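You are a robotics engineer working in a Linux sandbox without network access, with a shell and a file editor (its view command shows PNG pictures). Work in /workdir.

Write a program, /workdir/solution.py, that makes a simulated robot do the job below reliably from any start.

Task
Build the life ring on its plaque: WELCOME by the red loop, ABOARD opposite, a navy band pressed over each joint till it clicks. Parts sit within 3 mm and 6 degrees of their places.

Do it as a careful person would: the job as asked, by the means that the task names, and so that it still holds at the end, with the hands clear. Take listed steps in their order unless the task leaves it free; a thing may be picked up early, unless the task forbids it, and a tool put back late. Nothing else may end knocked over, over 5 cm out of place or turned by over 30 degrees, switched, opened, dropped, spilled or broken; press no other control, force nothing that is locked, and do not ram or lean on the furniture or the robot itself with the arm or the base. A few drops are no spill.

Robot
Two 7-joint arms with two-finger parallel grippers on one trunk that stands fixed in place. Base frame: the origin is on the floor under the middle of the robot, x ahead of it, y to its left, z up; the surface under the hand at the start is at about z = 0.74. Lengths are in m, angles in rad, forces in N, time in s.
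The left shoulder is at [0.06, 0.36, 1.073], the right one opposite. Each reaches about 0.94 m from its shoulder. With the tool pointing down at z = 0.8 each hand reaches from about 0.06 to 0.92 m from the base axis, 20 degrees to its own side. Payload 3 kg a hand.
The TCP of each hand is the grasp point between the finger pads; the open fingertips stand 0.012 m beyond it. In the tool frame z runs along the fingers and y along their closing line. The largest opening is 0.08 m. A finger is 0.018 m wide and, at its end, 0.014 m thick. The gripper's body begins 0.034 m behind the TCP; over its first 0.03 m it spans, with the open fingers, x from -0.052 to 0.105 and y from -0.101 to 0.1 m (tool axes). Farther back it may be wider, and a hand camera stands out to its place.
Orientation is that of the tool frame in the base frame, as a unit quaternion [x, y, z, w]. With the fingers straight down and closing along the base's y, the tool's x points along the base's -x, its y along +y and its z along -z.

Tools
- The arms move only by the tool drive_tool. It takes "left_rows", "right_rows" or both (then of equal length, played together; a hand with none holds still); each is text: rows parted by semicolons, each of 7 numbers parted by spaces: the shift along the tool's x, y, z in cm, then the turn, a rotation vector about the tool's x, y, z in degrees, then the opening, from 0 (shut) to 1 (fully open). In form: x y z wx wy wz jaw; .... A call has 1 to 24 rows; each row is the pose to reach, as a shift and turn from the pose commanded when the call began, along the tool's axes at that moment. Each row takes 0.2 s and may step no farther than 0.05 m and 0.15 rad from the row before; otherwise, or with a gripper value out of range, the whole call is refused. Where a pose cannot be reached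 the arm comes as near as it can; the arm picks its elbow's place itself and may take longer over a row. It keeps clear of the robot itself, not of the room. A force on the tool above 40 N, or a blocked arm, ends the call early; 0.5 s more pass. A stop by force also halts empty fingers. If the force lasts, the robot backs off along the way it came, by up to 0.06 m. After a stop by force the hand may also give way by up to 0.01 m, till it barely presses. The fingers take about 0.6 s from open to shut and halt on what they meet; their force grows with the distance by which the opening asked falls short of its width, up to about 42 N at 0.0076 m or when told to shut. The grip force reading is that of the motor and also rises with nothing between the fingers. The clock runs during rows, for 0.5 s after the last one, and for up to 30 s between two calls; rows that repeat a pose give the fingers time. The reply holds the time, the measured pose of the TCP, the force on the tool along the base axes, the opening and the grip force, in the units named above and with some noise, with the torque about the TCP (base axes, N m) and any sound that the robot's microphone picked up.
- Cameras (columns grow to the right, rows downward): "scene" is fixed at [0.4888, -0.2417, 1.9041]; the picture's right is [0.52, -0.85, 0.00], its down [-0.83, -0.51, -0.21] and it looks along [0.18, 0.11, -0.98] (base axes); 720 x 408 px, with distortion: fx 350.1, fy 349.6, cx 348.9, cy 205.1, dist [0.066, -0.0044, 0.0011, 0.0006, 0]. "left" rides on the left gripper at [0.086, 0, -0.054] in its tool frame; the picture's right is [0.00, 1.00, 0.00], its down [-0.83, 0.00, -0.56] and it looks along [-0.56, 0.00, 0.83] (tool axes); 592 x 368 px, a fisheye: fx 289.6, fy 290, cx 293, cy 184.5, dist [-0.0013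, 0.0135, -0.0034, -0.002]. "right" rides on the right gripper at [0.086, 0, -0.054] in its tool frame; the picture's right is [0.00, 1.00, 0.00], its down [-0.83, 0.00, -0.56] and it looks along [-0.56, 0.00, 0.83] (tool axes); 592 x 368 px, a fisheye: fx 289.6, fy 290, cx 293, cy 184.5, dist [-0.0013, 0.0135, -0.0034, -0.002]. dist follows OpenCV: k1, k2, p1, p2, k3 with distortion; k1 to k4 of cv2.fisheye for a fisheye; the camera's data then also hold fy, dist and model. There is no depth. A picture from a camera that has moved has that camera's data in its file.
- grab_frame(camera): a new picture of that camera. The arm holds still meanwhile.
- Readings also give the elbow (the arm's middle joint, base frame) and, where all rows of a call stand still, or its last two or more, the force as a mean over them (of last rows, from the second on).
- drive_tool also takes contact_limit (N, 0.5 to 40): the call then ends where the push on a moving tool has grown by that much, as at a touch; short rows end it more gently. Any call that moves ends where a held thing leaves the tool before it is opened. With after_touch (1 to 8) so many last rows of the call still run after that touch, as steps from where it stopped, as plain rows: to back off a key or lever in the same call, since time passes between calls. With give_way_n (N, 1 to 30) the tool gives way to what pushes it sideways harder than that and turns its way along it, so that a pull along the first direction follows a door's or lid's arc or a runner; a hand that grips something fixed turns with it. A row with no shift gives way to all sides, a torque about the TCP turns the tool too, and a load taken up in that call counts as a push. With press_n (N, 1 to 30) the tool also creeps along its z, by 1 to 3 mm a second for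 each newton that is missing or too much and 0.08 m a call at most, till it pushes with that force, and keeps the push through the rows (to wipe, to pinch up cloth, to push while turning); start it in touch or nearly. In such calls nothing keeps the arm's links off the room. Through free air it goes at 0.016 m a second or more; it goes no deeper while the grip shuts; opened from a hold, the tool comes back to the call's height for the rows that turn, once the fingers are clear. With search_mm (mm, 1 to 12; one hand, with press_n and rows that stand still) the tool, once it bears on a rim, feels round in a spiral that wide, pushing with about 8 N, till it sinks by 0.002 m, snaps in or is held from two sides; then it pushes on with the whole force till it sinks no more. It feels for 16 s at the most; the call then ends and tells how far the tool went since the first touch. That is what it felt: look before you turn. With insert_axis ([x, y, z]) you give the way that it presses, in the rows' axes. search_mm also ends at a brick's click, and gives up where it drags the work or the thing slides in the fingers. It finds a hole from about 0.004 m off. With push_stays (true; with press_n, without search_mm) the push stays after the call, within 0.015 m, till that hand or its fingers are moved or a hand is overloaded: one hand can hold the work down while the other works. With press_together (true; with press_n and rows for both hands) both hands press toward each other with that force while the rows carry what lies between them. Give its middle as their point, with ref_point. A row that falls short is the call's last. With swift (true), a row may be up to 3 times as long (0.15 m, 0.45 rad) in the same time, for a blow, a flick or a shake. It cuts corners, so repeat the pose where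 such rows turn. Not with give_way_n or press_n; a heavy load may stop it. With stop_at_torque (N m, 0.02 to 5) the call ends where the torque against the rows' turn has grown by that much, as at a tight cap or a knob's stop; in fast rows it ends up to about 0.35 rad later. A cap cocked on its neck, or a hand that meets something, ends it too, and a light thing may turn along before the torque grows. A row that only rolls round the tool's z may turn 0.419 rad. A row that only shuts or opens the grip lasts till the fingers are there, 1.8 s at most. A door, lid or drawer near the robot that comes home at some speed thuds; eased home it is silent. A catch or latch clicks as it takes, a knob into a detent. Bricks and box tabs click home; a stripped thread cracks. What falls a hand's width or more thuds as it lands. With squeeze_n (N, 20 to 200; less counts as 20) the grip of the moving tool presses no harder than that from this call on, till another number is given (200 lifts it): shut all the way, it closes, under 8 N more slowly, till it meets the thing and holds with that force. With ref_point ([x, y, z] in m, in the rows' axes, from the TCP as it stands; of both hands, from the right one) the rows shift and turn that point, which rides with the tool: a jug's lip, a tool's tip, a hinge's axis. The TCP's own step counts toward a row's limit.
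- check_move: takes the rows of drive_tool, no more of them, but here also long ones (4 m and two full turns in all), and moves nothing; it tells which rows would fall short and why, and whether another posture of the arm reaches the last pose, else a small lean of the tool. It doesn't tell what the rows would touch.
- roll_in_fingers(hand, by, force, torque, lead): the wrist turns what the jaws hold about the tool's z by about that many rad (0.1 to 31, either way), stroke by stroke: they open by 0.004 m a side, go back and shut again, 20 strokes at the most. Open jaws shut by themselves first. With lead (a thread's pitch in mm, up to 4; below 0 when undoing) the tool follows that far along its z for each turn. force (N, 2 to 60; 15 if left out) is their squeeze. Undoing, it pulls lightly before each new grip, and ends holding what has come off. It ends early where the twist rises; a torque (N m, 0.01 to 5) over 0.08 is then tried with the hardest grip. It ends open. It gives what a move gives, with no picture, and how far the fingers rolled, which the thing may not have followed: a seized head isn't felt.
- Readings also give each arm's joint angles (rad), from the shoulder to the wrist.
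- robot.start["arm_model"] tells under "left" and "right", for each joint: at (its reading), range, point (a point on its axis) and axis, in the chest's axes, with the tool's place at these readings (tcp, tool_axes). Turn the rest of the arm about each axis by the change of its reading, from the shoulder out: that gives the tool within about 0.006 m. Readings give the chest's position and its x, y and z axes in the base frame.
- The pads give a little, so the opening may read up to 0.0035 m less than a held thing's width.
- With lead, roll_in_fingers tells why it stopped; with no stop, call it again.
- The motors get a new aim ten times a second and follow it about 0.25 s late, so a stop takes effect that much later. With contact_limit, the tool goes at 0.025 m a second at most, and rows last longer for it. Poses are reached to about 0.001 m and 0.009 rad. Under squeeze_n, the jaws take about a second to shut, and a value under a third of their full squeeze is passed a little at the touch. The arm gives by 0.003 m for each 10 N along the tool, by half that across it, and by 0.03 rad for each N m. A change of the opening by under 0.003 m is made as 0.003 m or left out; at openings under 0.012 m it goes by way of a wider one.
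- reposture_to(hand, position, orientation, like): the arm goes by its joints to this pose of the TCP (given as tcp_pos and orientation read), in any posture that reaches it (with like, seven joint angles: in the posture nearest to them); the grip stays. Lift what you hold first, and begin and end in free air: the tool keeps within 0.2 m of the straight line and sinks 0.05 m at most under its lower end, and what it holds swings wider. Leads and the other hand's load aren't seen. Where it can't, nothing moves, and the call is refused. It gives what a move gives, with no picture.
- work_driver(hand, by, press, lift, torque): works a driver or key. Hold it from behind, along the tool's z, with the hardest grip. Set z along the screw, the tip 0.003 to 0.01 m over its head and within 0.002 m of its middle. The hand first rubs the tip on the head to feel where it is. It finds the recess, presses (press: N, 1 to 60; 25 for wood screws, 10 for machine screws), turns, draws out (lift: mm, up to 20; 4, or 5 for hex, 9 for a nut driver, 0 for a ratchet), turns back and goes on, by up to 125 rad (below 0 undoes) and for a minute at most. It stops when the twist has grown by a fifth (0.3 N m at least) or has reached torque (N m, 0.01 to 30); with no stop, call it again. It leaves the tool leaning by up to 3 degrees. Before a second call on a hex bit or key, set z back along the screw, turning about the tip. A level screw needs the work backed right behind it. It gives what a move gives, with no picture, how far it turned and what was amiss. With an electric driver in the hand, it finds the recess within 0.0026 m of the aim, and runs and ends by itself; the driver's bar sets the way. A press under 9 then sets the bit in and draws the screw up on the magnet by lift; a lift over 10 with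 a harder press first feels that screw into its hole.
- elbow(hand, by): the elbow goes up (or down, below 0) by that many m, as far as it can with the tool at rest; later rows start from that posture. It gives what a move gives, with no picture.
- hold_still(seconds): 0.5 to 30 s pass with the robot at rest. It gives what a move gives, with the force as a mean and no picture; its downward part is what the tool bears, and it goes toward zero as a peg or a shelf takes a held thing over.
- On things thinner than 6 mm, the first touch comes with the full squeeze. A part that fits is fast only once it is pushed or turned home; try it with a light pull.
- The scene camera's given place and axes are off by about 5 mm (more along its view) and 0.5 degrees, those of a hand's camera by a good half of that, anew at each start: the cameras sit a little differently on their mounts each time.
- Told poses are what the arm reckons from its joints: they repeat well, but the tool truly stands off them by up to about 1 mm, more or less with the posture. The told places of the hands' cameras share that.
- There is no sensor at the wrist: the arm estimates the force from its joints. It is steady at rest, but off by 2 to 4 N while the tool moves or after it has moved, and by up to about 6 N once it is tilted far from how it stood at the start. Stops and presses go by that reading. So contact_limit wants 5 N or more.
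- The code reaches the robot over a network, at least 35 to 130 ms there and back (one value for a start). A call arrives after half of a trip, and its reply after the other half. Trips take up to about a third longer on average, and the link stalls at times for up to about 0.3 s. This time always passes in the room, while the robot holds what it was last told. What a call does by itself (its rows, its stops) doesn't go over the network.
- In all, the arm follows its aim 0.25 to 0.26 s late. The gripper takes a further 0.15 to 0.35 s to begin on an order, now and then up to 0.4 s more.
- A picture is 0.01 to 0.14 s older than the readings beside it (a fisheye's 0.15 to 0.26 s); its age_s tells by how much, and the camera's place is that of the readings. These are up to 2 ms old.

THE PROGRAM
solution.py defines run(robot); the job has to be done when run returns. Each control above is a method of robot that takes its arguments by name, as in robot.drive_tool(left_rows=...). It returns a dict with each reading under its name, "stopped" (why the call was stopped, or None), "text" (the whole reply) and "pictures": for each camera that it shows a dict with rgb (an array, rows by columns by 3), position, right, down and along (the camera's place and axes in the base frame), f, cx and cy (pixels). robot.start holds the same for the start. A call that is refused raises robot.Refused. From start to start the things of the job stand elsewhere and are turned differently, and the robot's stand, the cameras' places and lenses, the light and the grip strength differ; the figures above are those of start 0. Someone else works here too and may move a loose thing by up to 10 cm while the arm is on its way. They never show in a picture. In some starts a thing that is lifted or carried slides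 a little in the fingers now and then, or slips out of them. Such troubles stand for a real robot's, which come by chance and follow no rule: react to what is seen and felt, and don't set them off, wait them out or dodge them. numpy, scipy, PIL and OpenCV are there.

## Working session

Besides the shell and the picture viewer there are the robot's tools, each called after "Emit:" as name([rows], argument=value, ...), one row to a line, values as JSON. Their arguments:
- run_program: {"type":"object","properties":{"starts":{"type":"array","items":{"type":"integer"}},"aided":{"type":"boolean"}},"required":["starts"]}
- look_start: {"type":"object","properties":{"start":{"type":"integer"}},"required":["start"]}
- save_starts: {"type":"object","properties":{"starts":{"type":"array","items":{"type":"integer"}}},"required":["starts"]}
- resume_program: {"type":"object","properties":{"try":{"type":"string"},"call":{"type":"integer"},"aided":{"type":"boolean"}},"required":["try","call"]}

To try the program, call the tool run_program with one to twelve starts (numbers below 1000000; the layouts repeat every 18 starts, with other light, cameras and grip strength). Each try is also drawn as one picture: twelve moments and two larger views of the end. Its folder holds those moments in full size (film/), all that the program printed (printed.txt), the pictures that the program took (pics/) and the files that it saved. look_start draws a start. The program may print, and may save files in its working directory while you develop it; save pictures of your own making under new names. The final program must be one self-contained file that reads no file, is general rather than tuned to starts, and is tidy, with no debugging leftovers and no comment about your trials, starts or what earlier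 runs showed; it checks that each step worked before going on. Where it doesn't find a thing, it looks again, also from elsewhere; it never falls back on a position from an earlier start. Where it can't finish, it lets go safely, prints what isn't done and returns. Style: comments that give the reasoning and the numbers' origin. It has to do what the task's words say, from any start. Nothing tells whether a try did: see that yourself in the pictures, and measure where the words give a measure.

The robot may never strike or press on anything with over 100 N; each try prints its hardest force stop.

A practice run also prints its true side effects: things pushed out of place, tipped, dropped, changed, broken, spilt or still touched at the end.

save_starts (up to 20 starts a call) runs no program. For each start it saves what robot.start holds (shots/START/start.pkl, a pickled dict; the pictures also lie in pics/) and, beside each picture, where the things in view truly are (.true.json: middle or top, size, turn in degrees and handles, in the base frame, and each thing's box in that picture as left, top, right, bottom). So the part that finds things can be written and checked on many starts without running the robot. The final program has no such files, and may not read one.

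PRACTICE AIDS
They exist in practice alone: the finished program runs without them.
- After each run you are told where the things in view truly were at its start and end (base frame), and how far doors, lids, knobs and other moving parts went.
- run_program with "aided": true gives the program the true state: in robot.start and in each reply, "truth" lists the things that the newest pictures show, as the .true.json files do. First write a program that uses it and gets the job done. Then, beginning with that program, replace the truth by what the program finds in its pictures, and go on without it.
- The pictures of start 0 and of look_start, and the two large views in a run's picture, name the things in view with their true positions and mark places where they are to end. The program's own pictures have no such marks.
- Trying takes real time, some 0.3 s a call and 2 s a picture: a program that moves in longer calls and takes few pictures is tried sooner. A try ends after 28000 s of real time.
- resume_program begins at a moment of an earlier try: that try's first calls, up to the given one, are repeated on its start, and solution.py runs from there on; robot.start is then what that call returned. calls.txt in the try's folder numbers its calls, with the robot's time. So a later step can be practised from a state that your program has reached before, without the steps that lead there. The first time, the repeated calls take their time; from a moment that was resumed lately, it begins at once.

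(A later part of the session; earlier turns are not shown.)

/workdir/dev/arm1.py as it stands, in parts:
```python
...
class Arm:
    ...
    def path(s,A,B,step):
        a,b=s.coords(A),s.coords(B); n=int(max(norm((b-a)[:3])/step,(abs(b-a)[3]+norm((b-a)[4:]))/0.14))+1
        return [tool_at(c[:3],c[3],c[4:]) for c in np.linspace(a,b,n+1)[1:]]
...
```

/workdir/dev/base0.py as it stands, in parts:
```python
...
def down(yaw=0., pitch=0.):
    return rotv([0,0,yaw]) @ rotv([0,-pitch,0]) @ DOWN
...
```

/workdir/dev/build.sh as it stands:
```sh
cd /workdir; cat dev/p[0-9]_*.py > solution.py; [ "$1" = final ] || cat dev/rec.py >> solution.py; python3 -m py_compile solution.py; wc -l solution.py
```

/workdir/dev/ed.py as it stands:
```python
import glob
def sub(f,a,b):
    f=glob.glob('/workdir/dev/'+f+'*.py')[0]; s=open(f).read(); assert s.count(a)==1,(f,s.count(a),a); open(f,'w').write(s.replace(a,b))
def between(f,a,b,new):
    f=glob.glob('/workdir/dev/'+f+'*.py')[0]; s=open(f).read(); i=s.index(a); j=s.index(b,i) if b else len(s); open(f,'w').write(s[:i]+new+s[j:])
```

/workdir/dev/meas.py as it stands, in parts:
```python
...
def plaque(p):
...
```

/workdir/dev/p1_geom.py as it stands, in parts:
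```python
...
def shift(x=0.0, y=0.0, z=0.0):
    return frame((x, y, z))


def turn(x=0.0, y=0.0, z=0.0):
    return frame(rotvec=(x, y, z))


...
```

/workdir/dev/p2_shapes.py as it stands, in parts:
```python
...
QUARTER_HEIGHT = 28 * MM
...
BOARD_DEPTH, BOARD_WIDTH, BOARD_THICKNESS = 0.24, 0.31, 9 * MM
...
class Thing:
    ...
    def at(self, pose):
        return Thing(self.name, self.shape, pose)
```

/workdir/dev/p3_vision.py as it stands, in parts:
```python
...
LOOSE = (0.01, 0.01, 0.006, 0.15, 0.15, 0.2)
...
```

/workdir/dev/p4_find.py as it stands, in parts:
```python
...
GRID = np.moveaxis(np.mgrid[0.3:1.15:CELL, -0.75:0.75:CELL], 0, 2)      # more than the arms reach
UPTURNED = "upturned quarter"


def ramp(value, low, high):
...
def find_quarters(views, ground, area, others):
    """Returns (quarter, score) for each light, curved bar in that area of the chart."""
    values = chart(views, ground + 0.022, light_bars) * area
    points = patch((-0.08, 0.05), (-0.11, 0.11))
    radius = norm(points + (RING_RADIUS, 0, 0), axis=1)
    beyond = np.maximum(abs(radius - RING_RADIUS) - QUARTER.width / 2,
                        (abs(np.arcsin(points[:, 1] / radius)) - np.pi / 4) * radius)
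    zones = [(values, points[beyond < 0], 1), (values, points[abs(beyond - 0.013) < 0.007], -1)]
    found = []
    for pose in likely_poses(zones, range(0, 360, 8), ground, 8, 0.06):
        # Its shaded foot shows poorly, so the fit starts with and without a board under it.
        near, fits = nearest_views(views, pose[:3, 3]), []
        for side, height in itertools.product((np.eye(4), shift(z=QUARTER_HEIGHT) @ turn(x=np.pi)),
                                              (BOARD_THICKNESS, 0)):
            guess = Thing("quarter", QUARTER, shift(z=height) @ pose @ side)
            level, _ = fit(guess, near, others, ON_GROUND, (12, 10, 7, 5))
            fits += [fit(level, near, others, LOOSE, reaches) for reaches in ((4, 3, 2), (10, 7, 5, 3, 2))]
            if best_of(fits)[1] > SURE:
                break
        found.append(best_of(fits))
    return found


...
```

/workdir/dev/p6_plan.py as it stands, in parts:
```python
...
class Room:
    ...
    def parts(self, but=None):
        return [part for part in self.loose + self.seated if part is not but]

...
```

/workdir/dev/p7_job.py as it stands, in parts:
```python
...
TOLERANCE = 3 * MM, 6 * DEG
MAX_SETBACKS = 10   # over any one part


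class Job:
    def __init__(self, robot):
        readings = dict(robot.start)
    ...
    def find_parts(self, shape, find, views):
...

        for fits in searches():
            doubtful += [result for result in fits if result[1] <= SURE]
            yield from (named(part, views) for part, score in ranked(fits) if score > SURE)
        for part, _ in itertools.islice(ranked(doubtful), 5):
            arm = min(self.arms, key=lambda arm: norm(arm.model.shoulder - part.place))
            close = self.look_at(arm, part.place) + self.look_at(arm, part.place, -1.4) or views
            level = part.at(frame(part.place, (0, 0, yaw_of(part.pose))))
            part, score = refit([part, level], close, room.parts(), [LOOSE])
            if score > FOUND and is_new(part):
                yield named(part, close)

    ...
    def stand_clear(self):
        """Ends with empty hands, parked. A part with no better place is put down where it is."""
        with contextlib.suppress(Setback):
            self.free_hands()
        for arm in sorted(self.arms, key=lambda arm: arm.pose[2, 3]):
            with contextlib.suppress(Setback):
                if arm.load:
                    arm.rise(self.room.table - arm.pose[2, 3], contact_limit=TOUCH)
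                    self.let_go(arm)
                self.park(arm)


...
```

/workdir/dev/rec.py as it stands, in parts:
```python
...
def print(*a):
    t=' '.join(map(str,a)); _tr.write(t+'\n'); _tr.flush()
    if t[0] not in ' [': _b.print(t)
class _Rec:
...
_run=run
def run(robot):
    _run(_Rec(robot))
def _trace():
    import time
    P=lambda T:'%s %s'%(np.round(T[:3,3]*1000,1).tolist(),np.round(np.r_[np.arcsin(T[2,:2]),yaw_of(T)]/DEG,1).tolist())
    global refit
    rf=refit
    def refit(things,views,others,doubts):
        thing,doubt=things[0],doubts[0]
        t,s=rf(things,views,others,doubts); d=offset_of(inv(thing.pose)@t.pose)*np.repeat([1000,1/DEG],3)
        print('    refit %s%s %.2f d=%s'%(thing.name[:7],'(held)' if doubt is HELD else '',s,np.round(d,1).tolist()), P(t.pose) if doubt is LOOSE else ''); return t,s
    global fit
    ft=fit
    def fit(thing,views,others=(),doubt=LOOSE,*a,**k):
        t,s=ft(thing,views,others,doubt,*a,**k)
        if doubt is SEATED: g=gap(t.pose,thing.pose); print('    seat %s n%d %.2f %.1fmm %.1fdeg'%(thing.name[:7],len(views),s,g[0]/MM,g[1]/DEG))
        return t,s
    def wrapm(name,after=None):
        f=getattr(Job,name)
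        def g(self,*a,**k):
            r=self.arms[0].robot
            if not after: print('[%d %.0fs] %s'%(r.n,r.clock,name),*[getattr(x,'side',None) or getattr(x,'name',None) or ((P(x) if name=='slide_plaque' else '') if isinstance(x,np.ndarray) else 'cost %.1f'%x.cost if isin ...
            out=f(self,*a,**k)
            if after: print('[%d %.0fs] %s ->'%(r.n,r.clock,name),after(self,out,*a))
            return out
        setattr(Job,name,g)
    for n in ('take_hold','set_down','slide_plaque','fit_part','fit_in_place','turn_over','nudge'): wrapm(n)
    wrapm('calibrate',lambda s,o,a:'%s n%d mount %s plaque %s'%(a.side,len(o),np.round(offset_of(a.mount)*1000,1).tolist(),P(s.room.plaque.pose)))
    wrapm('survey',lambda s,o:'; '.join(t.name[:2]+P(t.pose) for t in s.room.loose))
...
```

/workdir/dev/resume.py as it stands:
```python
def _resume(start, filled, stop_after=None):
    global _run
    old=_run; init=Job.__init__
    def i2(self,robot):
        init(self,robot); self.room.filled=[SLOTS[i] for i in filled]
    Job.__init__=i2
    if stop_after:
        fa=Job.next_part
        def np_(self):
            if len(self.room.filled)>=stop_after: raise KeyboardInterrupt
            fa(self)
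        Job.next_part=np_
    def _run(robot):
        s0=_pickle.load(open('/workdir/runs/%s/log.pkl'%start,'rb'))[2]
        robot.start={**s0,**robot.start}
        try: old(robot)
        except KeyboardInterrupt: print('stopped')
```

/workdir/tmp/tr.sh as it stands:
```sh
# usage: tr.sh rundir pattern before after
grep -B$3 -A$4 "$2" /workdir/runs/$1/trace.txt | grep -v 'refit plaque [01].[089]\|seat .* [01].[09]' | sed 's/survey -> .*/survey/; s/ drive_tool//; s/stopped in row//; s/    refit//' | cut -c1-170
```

View /workdir/runs/018_start2/film.png

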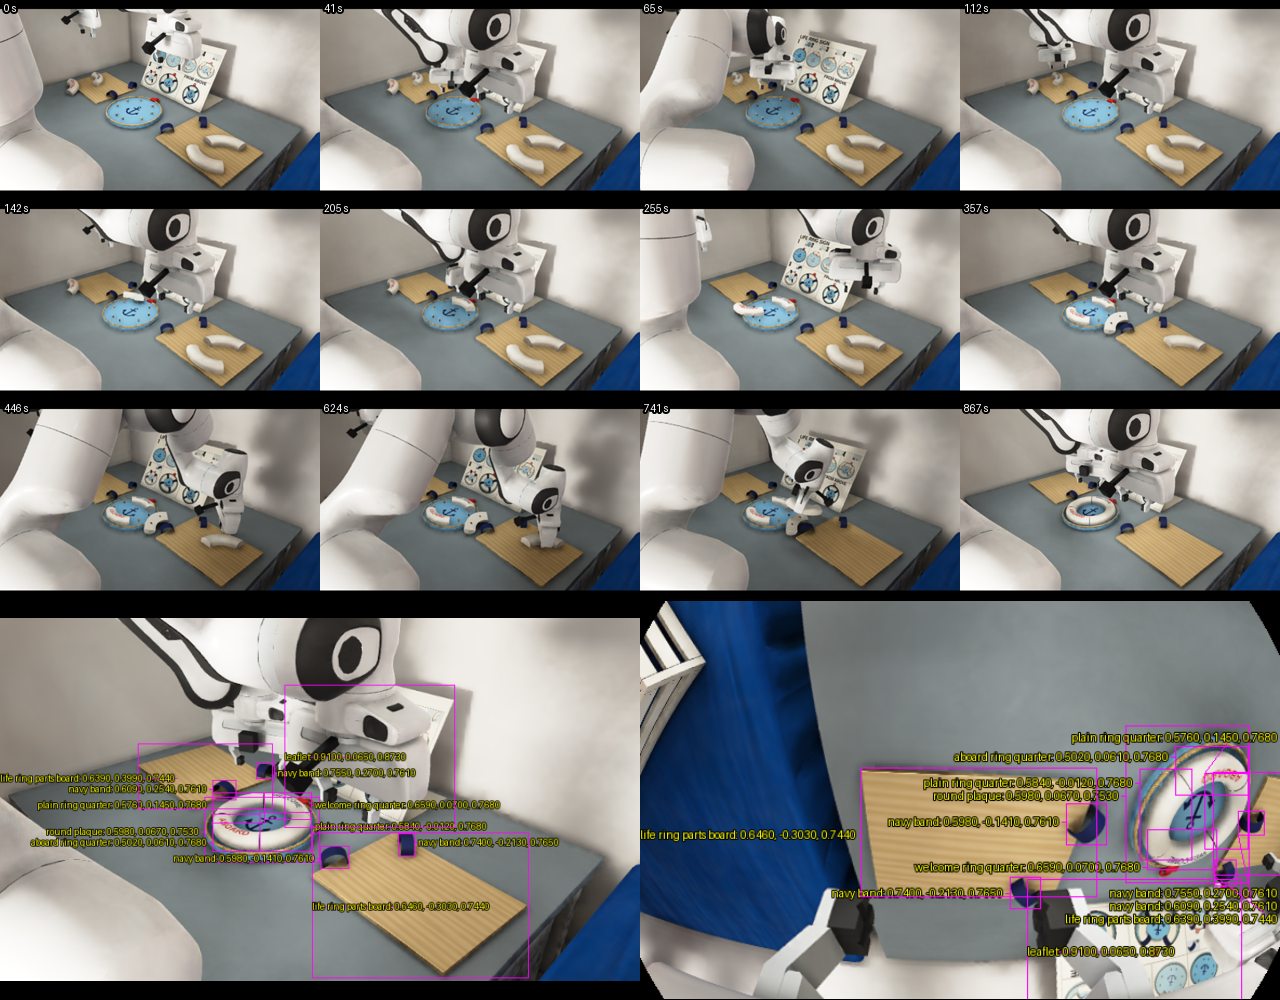

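```bash
cd /workdir
cat > dev/p0_doc.py <<'E'
"""Builds the life ring on its plaque.

The steps follow the leaflet: WELCOME by the red loop, ABOARD opposite, the two plain
quarters, then a navy band pressed over each joint till it clicks.

The pegs leave under 1 mm of play, far less than the cameras are off on their mounts. So
the hand cameras are first calibrated on the plaque's anchor, and a held part is measured
against the plaque in one picture just before it goes down. A plaque that stands too far
away is slid nearer, and back at the end. A part that cannot be taken with a grasp fit for
mounting is first set down in front of the robot.

Every step is checked by sight, opening, force or sound. One that fails raises a Setback:
the hands are freed, the table is surveyed anew, and the job goes on from what is found.
"""

E
cat > tmp/e.py <<'E'
import sys; sys.path.insert(0,'/workdir/dev')
from ed import *
sub('p4','''UPTURNED = "upturned quarter"
''','''UPTURNED = "upturned quarter"
UPSIDE_DOWN = shift(z=QUARTER_HEIGHT) @ turn(x=np.pi)
''')
sub('p4','''        for side, height in itertools.product((np.eye(4), shift(z=QUARTER_HEIGHT) @ turn(x=np.pi)),
                                              (BOARD_THICKNESS, 0)):''','''        for side, height in itertools.product((np.eye(4), UPSIDE_DOWN), (BOARD_THICKNESS, 0)):''')
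sub('p7','''            part, score = refit([part, level], close, room.parts(), [LOOSE])''','''            guesses = [part, level, part.at(part.pose @ UPSIDE_DOWN)]
            part, score = refit(guesses, close, room.parts(), [LOOSE])''')
between('p7','def run(robot):',None,'''def run(robot):
    job, trouble = Job(robot), None
    setbacks = collections.Counter()      # by how many parts had been fitted
    while max(setbacks.values(), default=0) < MAX_SETBACKS:
        try:
            job.build()
            trouble = None
            break
        except TROUBLES as setback:
            trouble = str(setback)
            setbacks[len(job.room.filled)] += 1
            print(f"Looking again: {trouble}.")
    job.stand_clear()
    if trouble is None:
        print("The life ring is built, and all its parts were seen in their places.")
    else:
        missing = [f"{slot.name} at {slot.degrees} degrees" for slot in job.room.open_slots]
        print(f"Not done: {', '.join(missing) or 'putting the plaque back and the last check'}"
              f" ({trouble}).")


''')
sub('p7','''MAX_SETBACKS = 10   # over any one part
''','''MAX_SETBACKS = 10   # over any one part

# A picture that shows nothing useful can also make a fit's arithmetic fail.
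TROUBLES = Setback, ValueError, IndexError, cv2.error
''')
s=open('/workdir/dev/p7_job.py').read().replace('suppress(Setback)','suppress(*TROUBLES)'); open('/workdir/dev/p7_job.py','w').write(s)
s=open('/workdir/dev/rec.py').read()
s=s.replace("    for n in ('take_hold'","""    bd=Job.build
    def build(self):
        try: return bd(self)
        except Setback: raise
        except Exception:
            import traceback; print('CRASH',traceback.format_exc()[-700:]); raise
    Job.build=build
    for n in ('take_hold'""")
open('/workdir/dev/rec.py','w').write(s)
E
python3 tmp/e.py; sh dev/build.sh; python3 -c "
import numpy as np; print(issubclass(np.linalg.LinAlgError,ValueError))"
```

```text
1849 solution.py
True
```

Emit:
run_program(starts=[26,27,28,29,30,31,32,33,34,35,36,37])

```text
start 26: the program ran to its end; ended at 425 s after 272 calls; force stops 0; side effects: none; picture: runs/019_start26/film.png
truly, at the start (base frame, m): round plaque middle [0.598, 0.056, 0.753], turned -88.0 degrees; welcome ring quarter middle [0.674, 0.53, 0.763], turned 100.0 degrees; aboard ring quarter middle [0.528, 0.512, 0.763], turned 94.0 degrees; plain ring quarter middle [0.655, -0.418, 0.763], turned 96.0 degrees; plain ring quarter middle [0.535, -0.409, 0.763], turned -69.0 degrees; navy band middle [0.7, 0.376, 0.765], turned -62.0 degrees; navy band middle [0.543, 0.273, 0.765], turned -47.0 degrees; navy band middle [0.737, -0.148, 0.761], turned -48.0 degrees; navy band middle [0.517, -0.172, 0.765], turned -138.0 degrees; life ring parts board middle [0.607, 0.421, 0.744], turned -76.0 degrees; life ring parts board middle [0.613, -0.283, 0.744], turned -88.0 degrees; leaflet middle [0.901, 0.127, 0.873], turned -92.0 degrees
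truly, at the end (base frame, m): round plaque middle [0.594, 0.058, 0.753], turned -90.0 degrees; welcome ring quarter middle [0.654, 0.059, 0.768], turned -89.0 degrees; aboard ring quarter middle [0.497, 0.058, 0.768], turned 90.0 degrees; plain ring quarter middle [0.576, 0.136, 0.768], turned 0.0 degrees; plain ring quarter middle [0.576, -0.021, 0.768], turned -180.0 degrees; navy band middle [0.638, 0.12, 0.77], turned 0.0 degrees; navy band middle [0.514, 0.12, 0.77], turned -90.0 degrees; navy band middle [0.639, -0.003, 0.77], turned -89.0 degrees; navy band middle [0.514, -0.005, 0.77], turned 0.0 degrees; life ring parts board middle [0.613, -0.283, 0.744], turned -88.0 degrees; life ring parts board middle [0.607, 0.421, 0.744], turned -76.0 degrees; shredded paper tuft middle [0.328, -0.716, 0.983], turned -60.0 degrees; left small pail handle middle [0.347, -0.758, 0.929], turned to -0.0 degrees (shut 0.0, open 266.0)
truly, parts that move: left small pail handle turns from 0 (shut) to 266 (open) degrees: -0 at the start, -0 to -0 on the way, -0 at the end
The life ring is built, and all its parts were seen in their places.

start 27: the program ran to its end; ended at 602 s after 389 calls; force stops 0; side effects: none; picture: runs/019_start27/film.png
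truly, at the start (base frame, m): round plaque middle [0.738, 0.007, 0.753], turned 92.0 degrees; welcome ring quarter middle [0.844, 0.44, 0.763], turned -69.0 degrees; aboard ring quarter middle [0.68, 0.441, 0.763], turned 68.0 degrees; plain ring quarter middle [0.81, -0.434, 0.763], turned 140.0 degrees; plain ring quarter middle [0.68, -0.448, 0.763], turned 92.0 degrees; navy band middle [0.895, 0.321, 0.765], turned 99.0 degrees; navy band middle [0.762, 0.326, 0.765], turned -137.0 degrees; navy band middle [0.847, -0.271, 0.761], turned 142.0 degrees; navy band middle [0.662, -0.246, 0.765], turned -124.0 degrees; life ring parts board middle [0.769, 0.367, 0.744], turned -68.0 degrees; life ring parts board middle [0.729, -0.315, 0.744], turned -91.0 degrees
truly, at the end (base frame, m): round plaque middle [0.728, 0.009, 0.753], turned 87.0 degrees; welcome ring quarter middle [0.668, 0.013, 0.768], turned 86.0 degrees; aboard ring quarter middle [0.825, 0.003, 0.768], turned -95.0 degrees; plain ring quarter middle [0.752, 0.086, 0.768], turned -2.0 degrees; plain ring quarter middle [0.741, -0.07, 0.768], turned 177.0 degrees; navy band middle [0.69, 0.073, 0.77], turned -94.0 degrees; navy band middle [0.813, 0.067, 0.77], turned 177.0 degrees; navy band middle [0.681, -0.05, 0.77], turned -3.0 degrees; navy band middle [0.803, -0.057, 0.77], turned -96.0 degrees; life ring parts board middle [0.729, -0.315, 0.744], turned -91.0 degrees
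The life ring is built, and all its parts were seen in their places.

start 28: the program ran to its end; ended at 942 s after 583 calls; force stops 0; side effects: none; picture: runs/019_start28/film.png
truly, at the start (base frame, m): round plaque middle [0.668, -0.031, 0.753], turned 94.0 degrees; welcome ring quarter middle [0.799, 0.359, 0.762], turned 30.0 degrees; aboard ring quarter middle [0.557, 0.395, 0.763], turned 3.0 degrees; plain ring quarter middle [0.775, -0.452, 0.763], turned -151.0 degrees; plain ring quarter middle [0.596, -0.396, 0.763], turned -155.0 degrees; navy band middle [0.758, 0.168, 0.761], turned -79.0 degrees; navy band middle [0.594, 0.296, 0.765], turned 86.0 degrees; navy band middle [0.808, -0.315, 0.761], turned -22.0 degrees; navy band middle [0.673, -0.236, 0.765], turned 86.0 degrees; life ring parts board middle [0.691, -0.36, 0.744], turned -93.0 degrees; life ring parts board middle [0.665, 0.326, 0.744], turned -97.0 degrees
truly, at the end (base frame, m): round plaque middle [0.659, -0.033, 0.753], turned 99.0 degrees; welcome ring quarter middle [0.599, -0.041, 0.768], turned 99.0 degrees; aboard ring quarter middle [0.754, -0.018, 0.768], turned -80.0 degrees; plain ring quarter middle [0.664, 0.048, 0.768], turned 9.0 degrees; plain ring quarter middle [0.69, -0.108, 0.768], turned -172.0 degrees; navy band middle [0.728, 0.041, 0.77], turned 8.0 degrees; navy band middle [0.606, 0.022, 0.77], turned -81.0 degrees; navy band middle [0.626, -0.099, 0.77], turned -172.0 degrees; navy band middle [0.749, -0.081, 0.77], turned 100.0 degrees; life ring parts board middle [0.665, 0.326, 0.744], turned -97.0 degrees; life ring parts board middle [0.691, -0.36, 0.744], turned -93.0 degrees
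Looking again: the plaque is not where it was seen.
Looking again: something slipped from the right hand.
Looking again: something slipped from the right hand.
Looking again: the upturned quarter has shifted in the fingers.
Looking again: something slipped from the right hand.
Looking again: the ABOARD quarter does not sit in its place.
Looking again: something slipped from the right hand.
The life ring is built, and all its parts were seen in their places.

start 29: the program ran to its end; ended at 610 s after 383 calls; force stops 0; side effects: none; picture: runs/019_start29/film.png
truly, at the start (base frame, m): round plaque middle [0.608, 0.043, 0.753], turned 98.0 degrees; welcome ring quarter middle [0.826, 0.5, 0.762], turned -161.0 degrees; aboard ring quarter middle [0.611, 0.339, 0.763], turned -3.0 degrees; plain ring quarter middle [0.818, -0.339, 0.763], turned -86.0 degrees; plain ring quarter middle [0.676, -0.35, 0.763], turned 16.0 degrees; navy band middle [0.787, 0.332, 0.765], turned -50.0 degrees; navy band middle [0.664, 0.25, 0.765], turned 63.0 degrees; navy band middle [0.766, -0.187, 0.765], turned -3.0 degrees; navy band middle [0.626, -0.218, 0.761], turned 9.0 degrees; life ring parts board middle [0.749, -0.283, 0.744], turned -86.0 degrees; life ring parts board middle [0.696, 0.385, 0.744], turned -91.0 degrees
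truly, at the end (base frame, m): round plaque middle [0.6, 0.042, 0.753], turned 94.0 degrees; welcome ring quarter middle [0.539, 0.037, 0.768], turned 94.0 degrees; aboard ring quarter middle [0.696, 0.05, 0.768], turned -87.0 degrees; plain ring quarter middle [0.613, 0.122, 0.768], turned 6.0 degrees; plain ring quarter middle [0.623, -0.035, 0.768], turned -175.0 degrees; navy band middle [0.552, 0.1, 0.77], turned -86.0 degrees; navy band middle [0.676, 0.111, 0.77], turned 6.0 degrees; navy band middle [0.682, -0.012, 0.77], turned 91.0 degrees; navy band middle [0.56, -0.024, 0.77], turned -175.0 degrees; life ring parts board middle [0.696, 0.385, 0.744], turned -91.0 degrees; shredded paper tuft middle [0.428, -0.716, 0.983], turned -60.0 degrees; life ring parts board middle [0.749, -0.283, 0.744], turned -86.0 degrees; left small pail handle middle [0.447, -0.758, 0.929], turned to -0.0 degrees (shut 0.0, open 266.0); shredded paper tuft middle [0.349, -0.761, 0.983], turned -60.0 degrees; small lavender pinwheel middle [0.411, -0.779, 1.032], turned -60.0 degrees
truly, parts that move: left small pail handle turns from 0 (shut) to 266 (open) degrees: -0 at the start, -0 to -0 on the way, -0 at the end
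Looking again: something slipped from the right hand.
Looking again: something slipped from the right hand.
The life ring is built, and all its parts were seen in their places.

start 30: the program ran to its end; ended at 470 s after 312 calls; force stops 0; side effects: none; picture: runs/019_start30/film.png
truly, at the start (base frame, m): round plaque middle [0.691, 0.043, 0.753], turned -87.0 degrees; welcome ring quarter middle [0.826, 0.495, 0.763], turned 173.0 degrees; aboard ring quarter middle [0.709, 0.428, 0.763], turned 171.0 degrees; plain ring quarter middle [0.789, -0.405, 0.763], turned 46.0 degrees; plain ring quarter middle [0.629, -0.332, 0.763], turned 62.0 degrees; navy band middle [0.765, 0.251, 0.761], turned 63.0 degrees; navy band middle [0.635, 0.325, 0.765], turned 17.0 degrees; navy band middle [0.822, -0.147, 0.765], turned -167.0 degrees; navy band middle [0.603, -0.162, 0.761], turned -34.0 degrees; life ring parts board middle [0.7, 0.414, 0.744], turned -104.0 degrees; life ring parts board middle [0.715, -0.275, 0.744], turned -90.0 degrees
truly, at the end (base frame, m): round plaque middle [0.687, 0.044, 0.753], turned -87.0 degrees; welcome ring quarter middle [0.746, 0.048, 0.768], turned -86.0 degrees; aboard ring quarter middle [0.591, 0.038, 0.768], turned 93.0 degrees; plain ring quarter middle [0.663, 0.121, 0.768], turned 4.0 degrees; plain ring quarter middle [0.672, -0.036, 0.768], turned -178.0 degrees; navy band middle [0.604, 0.1, 0.77], turned -87.0 degrees; navy band middle [0.726, 0.108, 0.77], turned 4.0 degrees; navy band middle [0.733, -0.015, 0.77], turned -87.0 degrees; navy band middle [0.61, -0.022, 0.77], turned -178.0 degrees; shredded paper tuft middle [0.428, -0.716, 0.983], turned -60.0 degrees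; life ring parts board middle [0.7, 0.414, 0.744], turned -104.0 degrees; life ring parts board middle [0.715, -0.275, 0.744], turned -90.0 degrees; left small pail handle middle [0.447, -0.758, 0.929], turned to -0.0 degrees (shut 0.0, open 266.0)
truly, parts that move: left small pail handle turns from 0 (shut) to 266 (open) degrees: -0 at the start, -0 to -0 on the way, -0 at the end
The life ring is built, and all its parts were seen in their places.

start 31: the program ran to its end; ended at 705 s after 441 calls; force stops 0; side effects: none; picture: runs/019_start31/film.png
truly, at the start (base frame, m): round plaque middle [0.743, 0.056, 0.753], turned -95.0 degrees; welcome ring quarter middle [0.88, 0.55, 0.763], turned -68.0 degrees; aboard ring quarter middle [0.715, 0.477, 0.763], turned -32.0 degrees; plain ring quarter middle [0.881, -0.348, 0.763], turned -124.0 degrees; plain ring quarter middle [0.686, -0.435, 0.763], turned 72.0 degrees; navy band middle [0.818, 0.264, 0.765], turned -22.0 degrees; navy band middle [0.653, 0.362, 0.761], turned -28.0 degrees; navy band middle [0.805, -0.22, 0.765], turned -12.0 degrees; navy band middle [0.692, -0.151, 0.765], turned -1.0 degrees; life ring parts board middle [0.784, -0.29, 0.744], turned -91.0 degrees; life ring parts board middle [0.782, 0.413, 0.744], turned -93.0 degrees
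truly, at the end (base frame, m): round plaque middle [0.739, 0.048, 0.753], turned -98.0 degrees; welcome ring quarter middle [0.798, 0.04, 0.768], turned -98.0 degrees; aboard ring quarter middle [0.644, 0.062, 0.768], turned 84.0 degrees; plain ring quarter middle [0.731, 0.129, 0.768], turned -9.0 degrees; plain ring quarter middle [0.71, -0.027, 0.768], turned 171.0 degrees; navy band middle [0.667, 0.122, 0.77], turned -97.0 degrees; navy band middle [0.789, 0.103, 0.77], turned -10.0 degrees; navy band middle [0.651, -0.001, 0.77], turned 170.0 degrees; navy band middle [0.773, -0.019, 0.77], turned 82.0 degrees; shredded paper tuft middle [0.478, -0.716, 0.983], turned -60.0 degrees; left small pail handle middle [0.497, -0.758, 0.929], turned to -0.0 degrees (shut 0.0, open 266.0)
truly, parts that move: left small pail handle turns from 0 (shut) to 266 (open) degrees: -0 at the start, -0 to -0 on the way, -0 at the end
Looking again: something slipped from the right hand.
Looking again: something slipped from the right hand.
The life ring is built, and all its parts were seen in their places.

start 32: the program ran to its end; ended at 588 s after 392 calls; force stops 0; side effects: none; picture: runs/019_start32/film.png
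truly, at the start (base frame, m): round plaque middle [0.666, -0.049, 0.753], turned -90.0 degrees; welcome ring quarter middle [0.754, 0.441, 0.763], turned 86.0 degrees; aboard ring quarter middle [0.61, 0.46, 0.763], turned -15.0 degrees; plain ring quarter middle [0.764, -0.463, 0.763], turned -107.0 degrees; plain ring quarter middle [0.607, -0.401, 0.763], turned -37.0 degrees; navy band middle [0.763, 0.241, 0.765], turned -86.0 degrees; navy band middle [0.558, 0.156, 0.761], turned 137.0 degrees; navy band middle [0.793, -0.308, 0.765], turned 143.0 degrees; navy band middle [0.637, -0.231, 0.765], turned 106.0 degrees; life ring parts board middle [0.672, 0.31, 0.744], turned -90.0 degrees; life ring parts board middle [0.682, -0.387, 0.744], turned -98.0 degrees
truly, at the end (base frame, m): round plaque middle [0.662, -0.044, 0.753], turned -88.0 degrees; welcome ring quarter middle [0.722, -0.043, 0.768], turned -89.0 degrees; aboard ring quarter middle [0.566, -0.048, 0.768], turned 91.0 degrees; plain ring quarter middle [0.641, 0.033, 0.768], turned 3.0 degrees; plain ring quarter middle [0.645, -0.124, 0.768], turned -178.0 degrees; navy band middle [0.703, 0.02, 0.77], turned -177.0 degrees; navy band middle [0.581, 0.014, 0.77], turned 91.0 degrees; navy band middle [0.583, -0.109, 0.77], turned 1.0 degrees; navy band middle [0.706, -0.105, 0.77], turned 90.0 degrees; life ring parts board middle [0.672, 0.31, 0.744], turned -90.0 degrees; life ring parts board middle [0.682, -0.387, 0.744], turned -98.0 degrees
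Looking again: something slipped from the left hand.
Looking again: something slipped from the left hand.
Looking again: the band is not where it was seen.
The life ring is built, and all its parts were seen in their places.

start 33: the program ran to its end; ended at 543 s after 351 calls; force stops 0; side effects: none; picture: runs/019_start33/film.png
truly, at the start (base frame, m): round plaque middle [0.733, 0.052, 0.753], turned -96.0 degrees; welcome ring quarter middle [0.822, 0.504, 0.763], turned -1.0 degrees; aboard ring quarter middle [0.652, 0.5, 0.763], turned 115.0 degrees; plain ring quarter middle [0.904, -0.327, 0.763], turned -174.0 degrees; plain ring quarter middle [0.75, -0.325, 0.763], turned -93.0 degrees; navy band middle [0.83, 0.305, 0.765], turned -38.0 degrees; navy band middle [0.695, 0.277, 0.765], turned 99.0 degrees; navy band middle [0.841, -0.171, 0.765], turned -114.0 degrees; navy band middle [0.711, -0.171, 0.765], turned -55.0 degrees; life ring parts board middle [0.803, -0.268, 0.744], turned -93.0 degrees; life ring parts board middle [0.726, 0.409, 0.744], turned -70.0 degrees
truly, at the end (base frame, m): round plaque middle [0.729, 0.048, 0.753], turned -99.0 degrees; welcome ring quarter middle [0.788, 0.038, 0.768], turned -99.0 degrees; aboard ring quarter middle [0.634, 0.063, 0.768], turned 83.0 degrees; plain ring quarter middle [0.722, 0.129, 0.768], turned -9.0 degrees; plain ring quarter middle [0.698, -0.027, 0.768], turned 170.0 degrees; navy band middle [0.658, 0.122, 0.77], turned -98.0 degrees; navy band middle [0.781, 0.102, 0.77], turned -9.0 degrees; navy band middle [0.64, 0.0, 0.77], turned 170.0 degrees; navy band middle [0.762, -0.02, 0.77], turned -99.0 degrees; shredded paper tuft middle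 [0.478, -0.716, 0.983], turned -60.0 degrees; life ring parts board middle [0.726, 0.409, 0.744], turned -70.0 degrees; left small pail handle middle [0.497, -0.758, 0.929], turned to -0.0 degrees (shut 0.0, open 266.0)
truly, parts that move: left small pail handle turns from 0 (shut) to 266 (open) degrees: -0 at the start, -0 to -0 on the way, -0 at the end
The life ring is built, and all its parts were seen in their places.

start 34: the program ran to its end; ended at 538 s after 344 calls; force stops 0; side effects: none; picture: runs/019_start34/film.png
truly, at the start (base frame, m): round plaque middle [0.663, -0.033, 0.753], turned 85.0 degrees; welcome ring quarter middle [0.814, 0.41, 0.763], turned -165.0 degrees; aboard ring quarter middle [0.634, 0.424, 0.763], turned 177.0 degrees; plain ring quarter middle [0.674, -0.348, 0.763], turned -179.0 degrees; plain ring quarter middle [0.604, -0.466, 0.763], turned 3.0 degrees; navy band middle [0.833, 0.256, 0.765], turned 97.0 degrees; navy band middle [0.695, 0.234, 0.765], turned -48.0 degrees; navy band middle [0.841, -0.294, 0.765], turned -99.0 degrees; navy band middle [0.62, -0.258, 0.765], turned -155.0 degrees; life ring parts board middle [0.726, -0.361, 0.744], turned -90.0 degrees; life ring parts board middle [0.718, 0.336, 0.744], turned -82.0 degrees
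truly, at the end (base frame, m): round plaque middle [0.592, 0.012, 0.753], turned 83.0 degrees; welcome ring quarter middle [0.532, 0.019, 0.768], turned 83.0 degrees; aboard ring quarter middle [0.688, 0.0, 0.768], turned -97.0 degrees; plain ring quarter middle [0.62, 0.087, 0.768], turned -7.0 degrees; plain ring quarter middle [0.599, -0.069, 0.768], turned 173.0 degrees; navy band middle [0.833, 0.256, 0.765], turned 97.0 degrees; navy band middle [0.679, 0.063, 0.77], turned -7.0 degrees; navy band middle [0.577, -0.007, 0.77], turned 64.0 degrees; navy band middle [0.664, -0.059, 0.77], turned -98.0 degrees; life ring parts board middle [0.718, 0.336, 0.744], turned -82.0 degrees; life ring parts board middle [0.726, -0.361, 0.744], turned -90.0 degrees
Looking again: the plaque is not where it was seen.
Looking again: something slipped from the left hand.
Looking again: something slipped from the right hand.
Looking again: there is no place to set the band down.
Looking again: there is no place to set the band down.
Looking again: there is no place to set the band down.
Looking again: there is no place to set the band down.
Looking again: there is no place to set the band down.
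Looking again: there is no place to set the band down.
Looking again: there is no place to set the band down.
Looking again: there is no place to set the band down.
Looking again: there is no place to set the band down.
Not done: band at 45 degrees, band at 315 degrees (there is no place to set the band down).

start 35: the program ran to its end; ended at 582 s after 377 calls; force stops 0; side effects: none; picture: runs/019_start35/film.png
truly, at the start (base frame, m): round plaque middle [0.746, -0.06, 0.753], turned -88.0 degrees; welcome ring quarter middle [0.865, 0.424, 0.762], turned -136.0 degrees; aboard ring quarter middle [0.683, 0.393, 0.763], turned 56.0 degrees; plain ring quarter middle [0.864, -0.494, 0.763], turned -156.0 degrees; plain ring quarter middle [0.686, -0.503, 0.763], turned -96.0 degrees; navy band middle [0.83, 0.178, 0.761], turned -84.0 degrees; navy band middle [0.638, 0.184, 0.753], turned -80.0 degrees; navy band middle [0.892, -0.267, 0.765], turned -52.0 degrees; navy band middle [0.704, -0.268, 0.761], turned -56.0 degrees; life ring parts board middle [0.752, 0.325, 0.744], turned -80.0 degrees; life ring parts board middle [0.795, -0.375, 0.744], turned -96.0 degrees
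truly, at the end (base frame, m): round plaque middle [0.632, 0.021, 0.753], turned -93.0 degrees; welcome ring quarter middle [0.692, 0.018, 0.768], turned -92.0 degrees; aboard ring quarter middle [0.535, 0.026, 0.768], turned 87.0 degrees; plain ring quarter middle [0.616, 0.1, 0.768], turned -3.0 degrees; plain ring quarter middle [0.611, -0.056, 0.768], turned 177.0 degrees; navy band middle [0.83, 0.178, 0.761], turned -84.0 degrees; navy band middle [0.535, 0.26, 0.753], turned -90.0 degrees; navy band middle [0.892, -0.267, 0.765], turned -52.0 degrees; navy band middle [0.673, -0.044, 0.77], turned 88.0 degrees; life ring parts board middle [0.752, 0.325, 0.744], turned -80.0 degrees
truly, parts that move: left small pail handle turns from 0 (shut) to 266 (open) degrees: -0 at the start, -0 to -0 on the way, -0 at the end
Looking again: the plaque is not where it was seen.
Looking again: the WELCOME quarter does not go down into its place.
Looking again: reposture_to was refused: it found no way there; nothing moved.
Looking again: reposture_to was refused: it found no way there; nothing moved.
Looking again: reposture_to was refused: it found no way there; nothing moved.
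Looking again: reposture_to was refused: it found no way there; nothing moved.
Looking again: reposture_to was refused: it found no way there; nothing moved.
Looking again: reposture_to was refused: it found no way there; nothing moved.
Looking again: reposture_to was refused: it found no way there; nothing moved.
Looking again: reposture_to was refused: it found no way there; nothing moved.
Looking again: reposture_to was refused: it found no way there; nothing moved.
Looking again: reposture_to was refused: it found no way there; nothing moved.
Not done: band at 45 degrees, band at 135 degrees, band at 225 degrees (reposture_to was refused: it found no way there; nothing moved).

start 36: the program ran to its end; ended at 798 s after 496 calls; force stops 0; side effects: none; picture: runs/019_start36/film.png
truly, at the start (base frame, m): round plaque middle [0.711, -0.033, 0.753], turned 90.0 degrees; welcome ring quarter middle [0.842, 0.424, 0.763], turned 93.0 degrees; aboard ring quarter middle [0.697, 0.432, 0.763], turned 174.0 degrees; plain ring quarter middle [0.878, -0.369, 0.763], turned 179.0 degrees; plain ring quarter middle [0.666, -0.487, 0.763], turned 68.0 degrees; navy band middle [0.865, 0.227, 0.765], turned 83.0 degrees; navy band middle [0.656, 0.199, 0.761], turned -126.0 degrees; navy band middle [0.887, -0.236, 0.761], turned -168.0 degrees; navy band middle [0.683, -0.309, 0.765], turned 46.0 degrees; shredded paper tuft middle [0.478, -0.816, 0.983], turned -60.0 degrees; shredded paper tuft middle [0.399, -0.861, 0.983], turned -60.0 degrees; small lavender pinwheel middle [0.461, -0.879, 1.032], turned -60.0 degrees; left small pail handle middle [0.497, -0.858, 0.929], turned to -0.0 degrees (shut 0.0, open 266.0); small tin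 pail middle [0.462, -0.878, 0.925], turned -60.0 degrees; shredded paper tuft middle [0.524, -0.895, 0.983], turned -60.0 degrees; shredded paper tuft middle [0.445, -0.94, 0.983], turned -60.0 degrees
truly, at the end (base frame, m): round plaque middle [0.701, -0.034, 0.753], turned 94.0 degrees; welcome ring quarter middle [0.641, -0.037, 0.768], turned 95.0 degrees; aboard ring quarter middle [0.797, -0.028, 0.768], turned -85.0 degrees; plain ring quarter middle [0.713, 0.046, 0.768], turned 3.0 degrees; plain ring quarter middle [0.726, -0.111, 0.768], turned -177.0 degrees; navy band middle [0.776, 0.032, 0.77], turned -178.0 degrees; navy band middle [0.653, 0.026, 0.77], turned 95.0 degrees; navy band middle [0.663, -0.097, 0.77], turned 3.0 degrees; navy band middle [0.786, -0.091, 0.77], turned 95.0 degrees; life ring parts board middle [0.76, -0.383, 0.744], turned -94.0 degrees
truly, parts that move: left small pail handle turns from 0 (shut) to 266 (open) degrees: -0 at the start, -0 to -0 on the way, -0 at the end
Looking again: the plain quarter cannot be fitted as it sits in the fingers.
Looking again: the hand met something on its way to the upturned quarter.
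Looking again: something slipped from the right hand.
Looking again: the band is not where it was seen.
The life ring is built, and all its parts were seen in their places.

start 37: the program ran to its end; ended at 707 s after 463 calls; force stops 0; side effects: none; picture: runs/019_start37/film.png
truly, at the start (base frame, m): round plaque middle [0.783, -0.029, 0.753], turned -94.0 degrees; welcome ring quarter middle [0.855, 0.364, 0.761], turned 77.0 degrees; aboard ring quarter middle [0.676, 0.446, 0.763], turned -28.0 degrees; plain ring quarter middle [0.883, -0.502, 0.763], turned -128.0 degrees; plain ring quarter middle [0.724, -0.46, 0.763], turned -84.0 degrees; navy band middle [0.827, 0.158, 0.761], turned 12.0 degrees; navy band middle [0.664, 0.166, 0.765], turned 108.0 degrees; navy band middle [0.795, -0.203, 0.753], turned 14.0 degrees; navy band middle [0.708, -0.25, 0.765], turned -101.0 degrees; life ring parts board middle [0.78, -0.38, 0.744], turned -90.0 degrees; life ring parts board middle [0.732, 0.298, 0.744], turned -83.0 degrees
truly, at the end (base frame, m): round plaque middle [0.779, -0.029, 0.753], turned -94.0 degrees; welcome ring quarter middle [0.838, -0.034, 0.768], turned -94.0 degrees; aboard ring quarter middle [0.684, -0.021, 0.768], turned 86.0 degrees; plain ring quarter middle [0.766, 0.05, 0.768], turned -4.0 degrees; plain ring quarter middle [0.754, -0.106, 0.768], turned 175.0 degrees; navy band middle [0.705, 0.039, 0.77], turned -94.0 degrees; navy band middle [0.826, 0.029, 0.77], turned -4.0 degrees; navy band middle [0.694, -0.084, 0.77], turned -5.0 degrees; navy band middle [0.817, -0.095, 0.77], turned -96.0 degrees; life ring parts board middle [0.732, 0.298, 0.744], turned -83.0 degrees
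Looking again: something slipped from the left hand.
Looking again: the band is not where it was seen.
The life ring is built, and all its parts were seen in their places.
```

```bash
cd /workdir
ls runs/019_start34; cat runs/019_start34/printed.txt | head -3; sh tmp/tr.sh 019_start34 'no place' 22 0 | head -40; echo; sh tmp/tr.sh 019_start35 'refused\]' 16 2 | head -40
```

```text
calls.txt
film
film.png
log.pkl
pics
printed.txt
solution.py
trace.txt
Looking again: the plaque is not where it was seen.
Looking again: something slipped from the left hand.
Looking again: something slipped from the right hand.
[267 420s] fit_part left band  225
 band(held) 1.00 d=[-0.0, 0.1, -0.1, 0.3, 0.0, 0.1] 
 band(held) 0.98 d=[0.0, -0.0, -0.0, 0.0, 0.0, -0.1] 
  [275 429s]  3 (left hand): TOUCH 
  [276 432s]  {'heard': 'snap'}
[280 436s] take_hold right band cost 0.0
 band 0.93 d=[-0.0, 2.0, 1.7, -0.6, 0.2, 0.3] [840.8, -294.3, 749.5] [-0.1, 0.4, 126.4]
 band 0.98 d=[-0.2, 0.3, 0.2, 0.2, -0.3, 0.2] [840.6, -294.6, 749.7] [0.1, 0.6, 126.6]
 band(held) 1.00 d=[0.2, 0.6, 0.7, 0.5, 0.0, -0.1] 
[291 454s] fit_part right band  45
  [292 456s reposture_to] stopped (right hand): the held thing left the tool 
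Looking again: something slipped from the right hand.
[321 494s] survey
[321 494s] take_hold right band cost 13.6
 band 0.95 d=[1.1, 0.6, -0.4, -0.2, 0.8, 0.6] [578.8, -8.0, 786.2] [-8.0, 0.8, -162.0]
 band 0.90 d=[-0.1, -0.0, -0.0, 0.1, -0.0, -0.0] [578.7, -8.0, 786.3] [-8.0, 0.7, -162.0]
 band(held) 1.00 d=[-1.1, -0.5, -1.2, -1.0, 7.8, 0.4] 
[331 517s] set_down right 
Looking again: there is no place to set the band down.
[332 520s] set_down right
Looking again: there is no place to set the band down.
[333 521s] set_down right
Looking again: there is no place to set the band down.
[334 522s] set_down right
Looking again: there is no place to set the band down.
[335 523s] set_down right
Looking again: there is no place to set the band down.
[336 524s] set_down right
Looking again: there is no place to set the band down.
[337 525s] set_down right
Looking again: there is no place to set the band down.
[338 526s] set_down right
Looking again: there is no place to set the band down.
[339 528s] set_down right
Looking again: there is no place to set the band down.
[340 529s] set_down right
  [341 532s]  4 (right hand): TOUCH 
Not done: band at 45 degrees, band at 315 degrees (there is no place to set the band down).

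 band(held) 0.93 d=[-0.0, -0.1, -0.1, -0.0, 1.2, -0.6] 
  [323 509s]  {'heard': 'snap'}
[327 514s] take_hold left band cost 8.2
 band 0.74 d=[-0.6, 3.0, 1.0, 7.5, 0.8, -3.0] [653.4, 186.9, 754.1] [-1.9, 83.2, 115.5]
 band 0.89 d=[0.1, 0.0, -0.5, -0.5, -0.5, 1.5] [654.0, 186.8, 754.2] [-0.5, 83.9, 103.4]
 band(held) 1.00 d=[-0.2, 0.2, 0.3, -5.9, 0.0, 0.4] 
[338 533s] set_down left 
[342 541s] take_hold left band cost 7.5
 band 1.00 d=[-0.2, -0.5, 0.3, -0.0, -0.4, 0.2] [549.7, 260.2, 753.3] [0.2, 89.8, -6.9]
 band 0.99 d=[-0.0, 0.0, -0.2, -0.1, -0.1, -0.2] [549.8, 260.2, 753.4] [-0.0, 89.9, -99.3]
 band(held) 0.97 d=[-1.2, -0.1, -0.1, -0.2, -0.0, -7.5] 
[352 557s] set_down left 
  [refused] reposture_to it found no way there; nothing moved
Looking again: reposture_to was refused: it found no way there; nothing moved.
[354 559s] set_down left
  [refused] reposture_to it found no way there; nothing moved
Looking again: reposture_to was refused: it found no way there; nothing moved.
[356 560s] set_down left
  [refused] reposture_to it found no way there; nothing moved
Looking again: reposture_to was refused: it found no way there; nothing moved.
[358 562s] set_down left
  [refused] reposture_to it found no way there; nothing moved
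Looking again: reposture_to was refused: it found no way there; nothing moved.
[360 563s] set_down left
  [refused] reposture_to it found no way there; nothing moved
Looking again: reposture_to was refused: it found no way there; nothing moved.
[362 564s] set_down left
  [refused] reposture_to it found no way there; nothing moved
Looking again: reposture_to was refused: it found no way there; nothing moved.
[364 565s] set_down left
  [refused] reposture_to it found no way there; nothing moved
Looking again: reposture_to was refused: it found no way there; nothing moved.
[366 567s] set_down left
  [refused] reposture_to it found no way there; nothing moved
Looking again: reposture_to was refused: it found no way there; nothing moved.
[368 568s] set_down left
  [refused] reposture_to it found no way there; nothing moved
Looking again: reposture_to was refused: it found no way there; nothing moved.
[370 569s] set_down left
  [refused] reposture_to it found no way there; nothing moved
```

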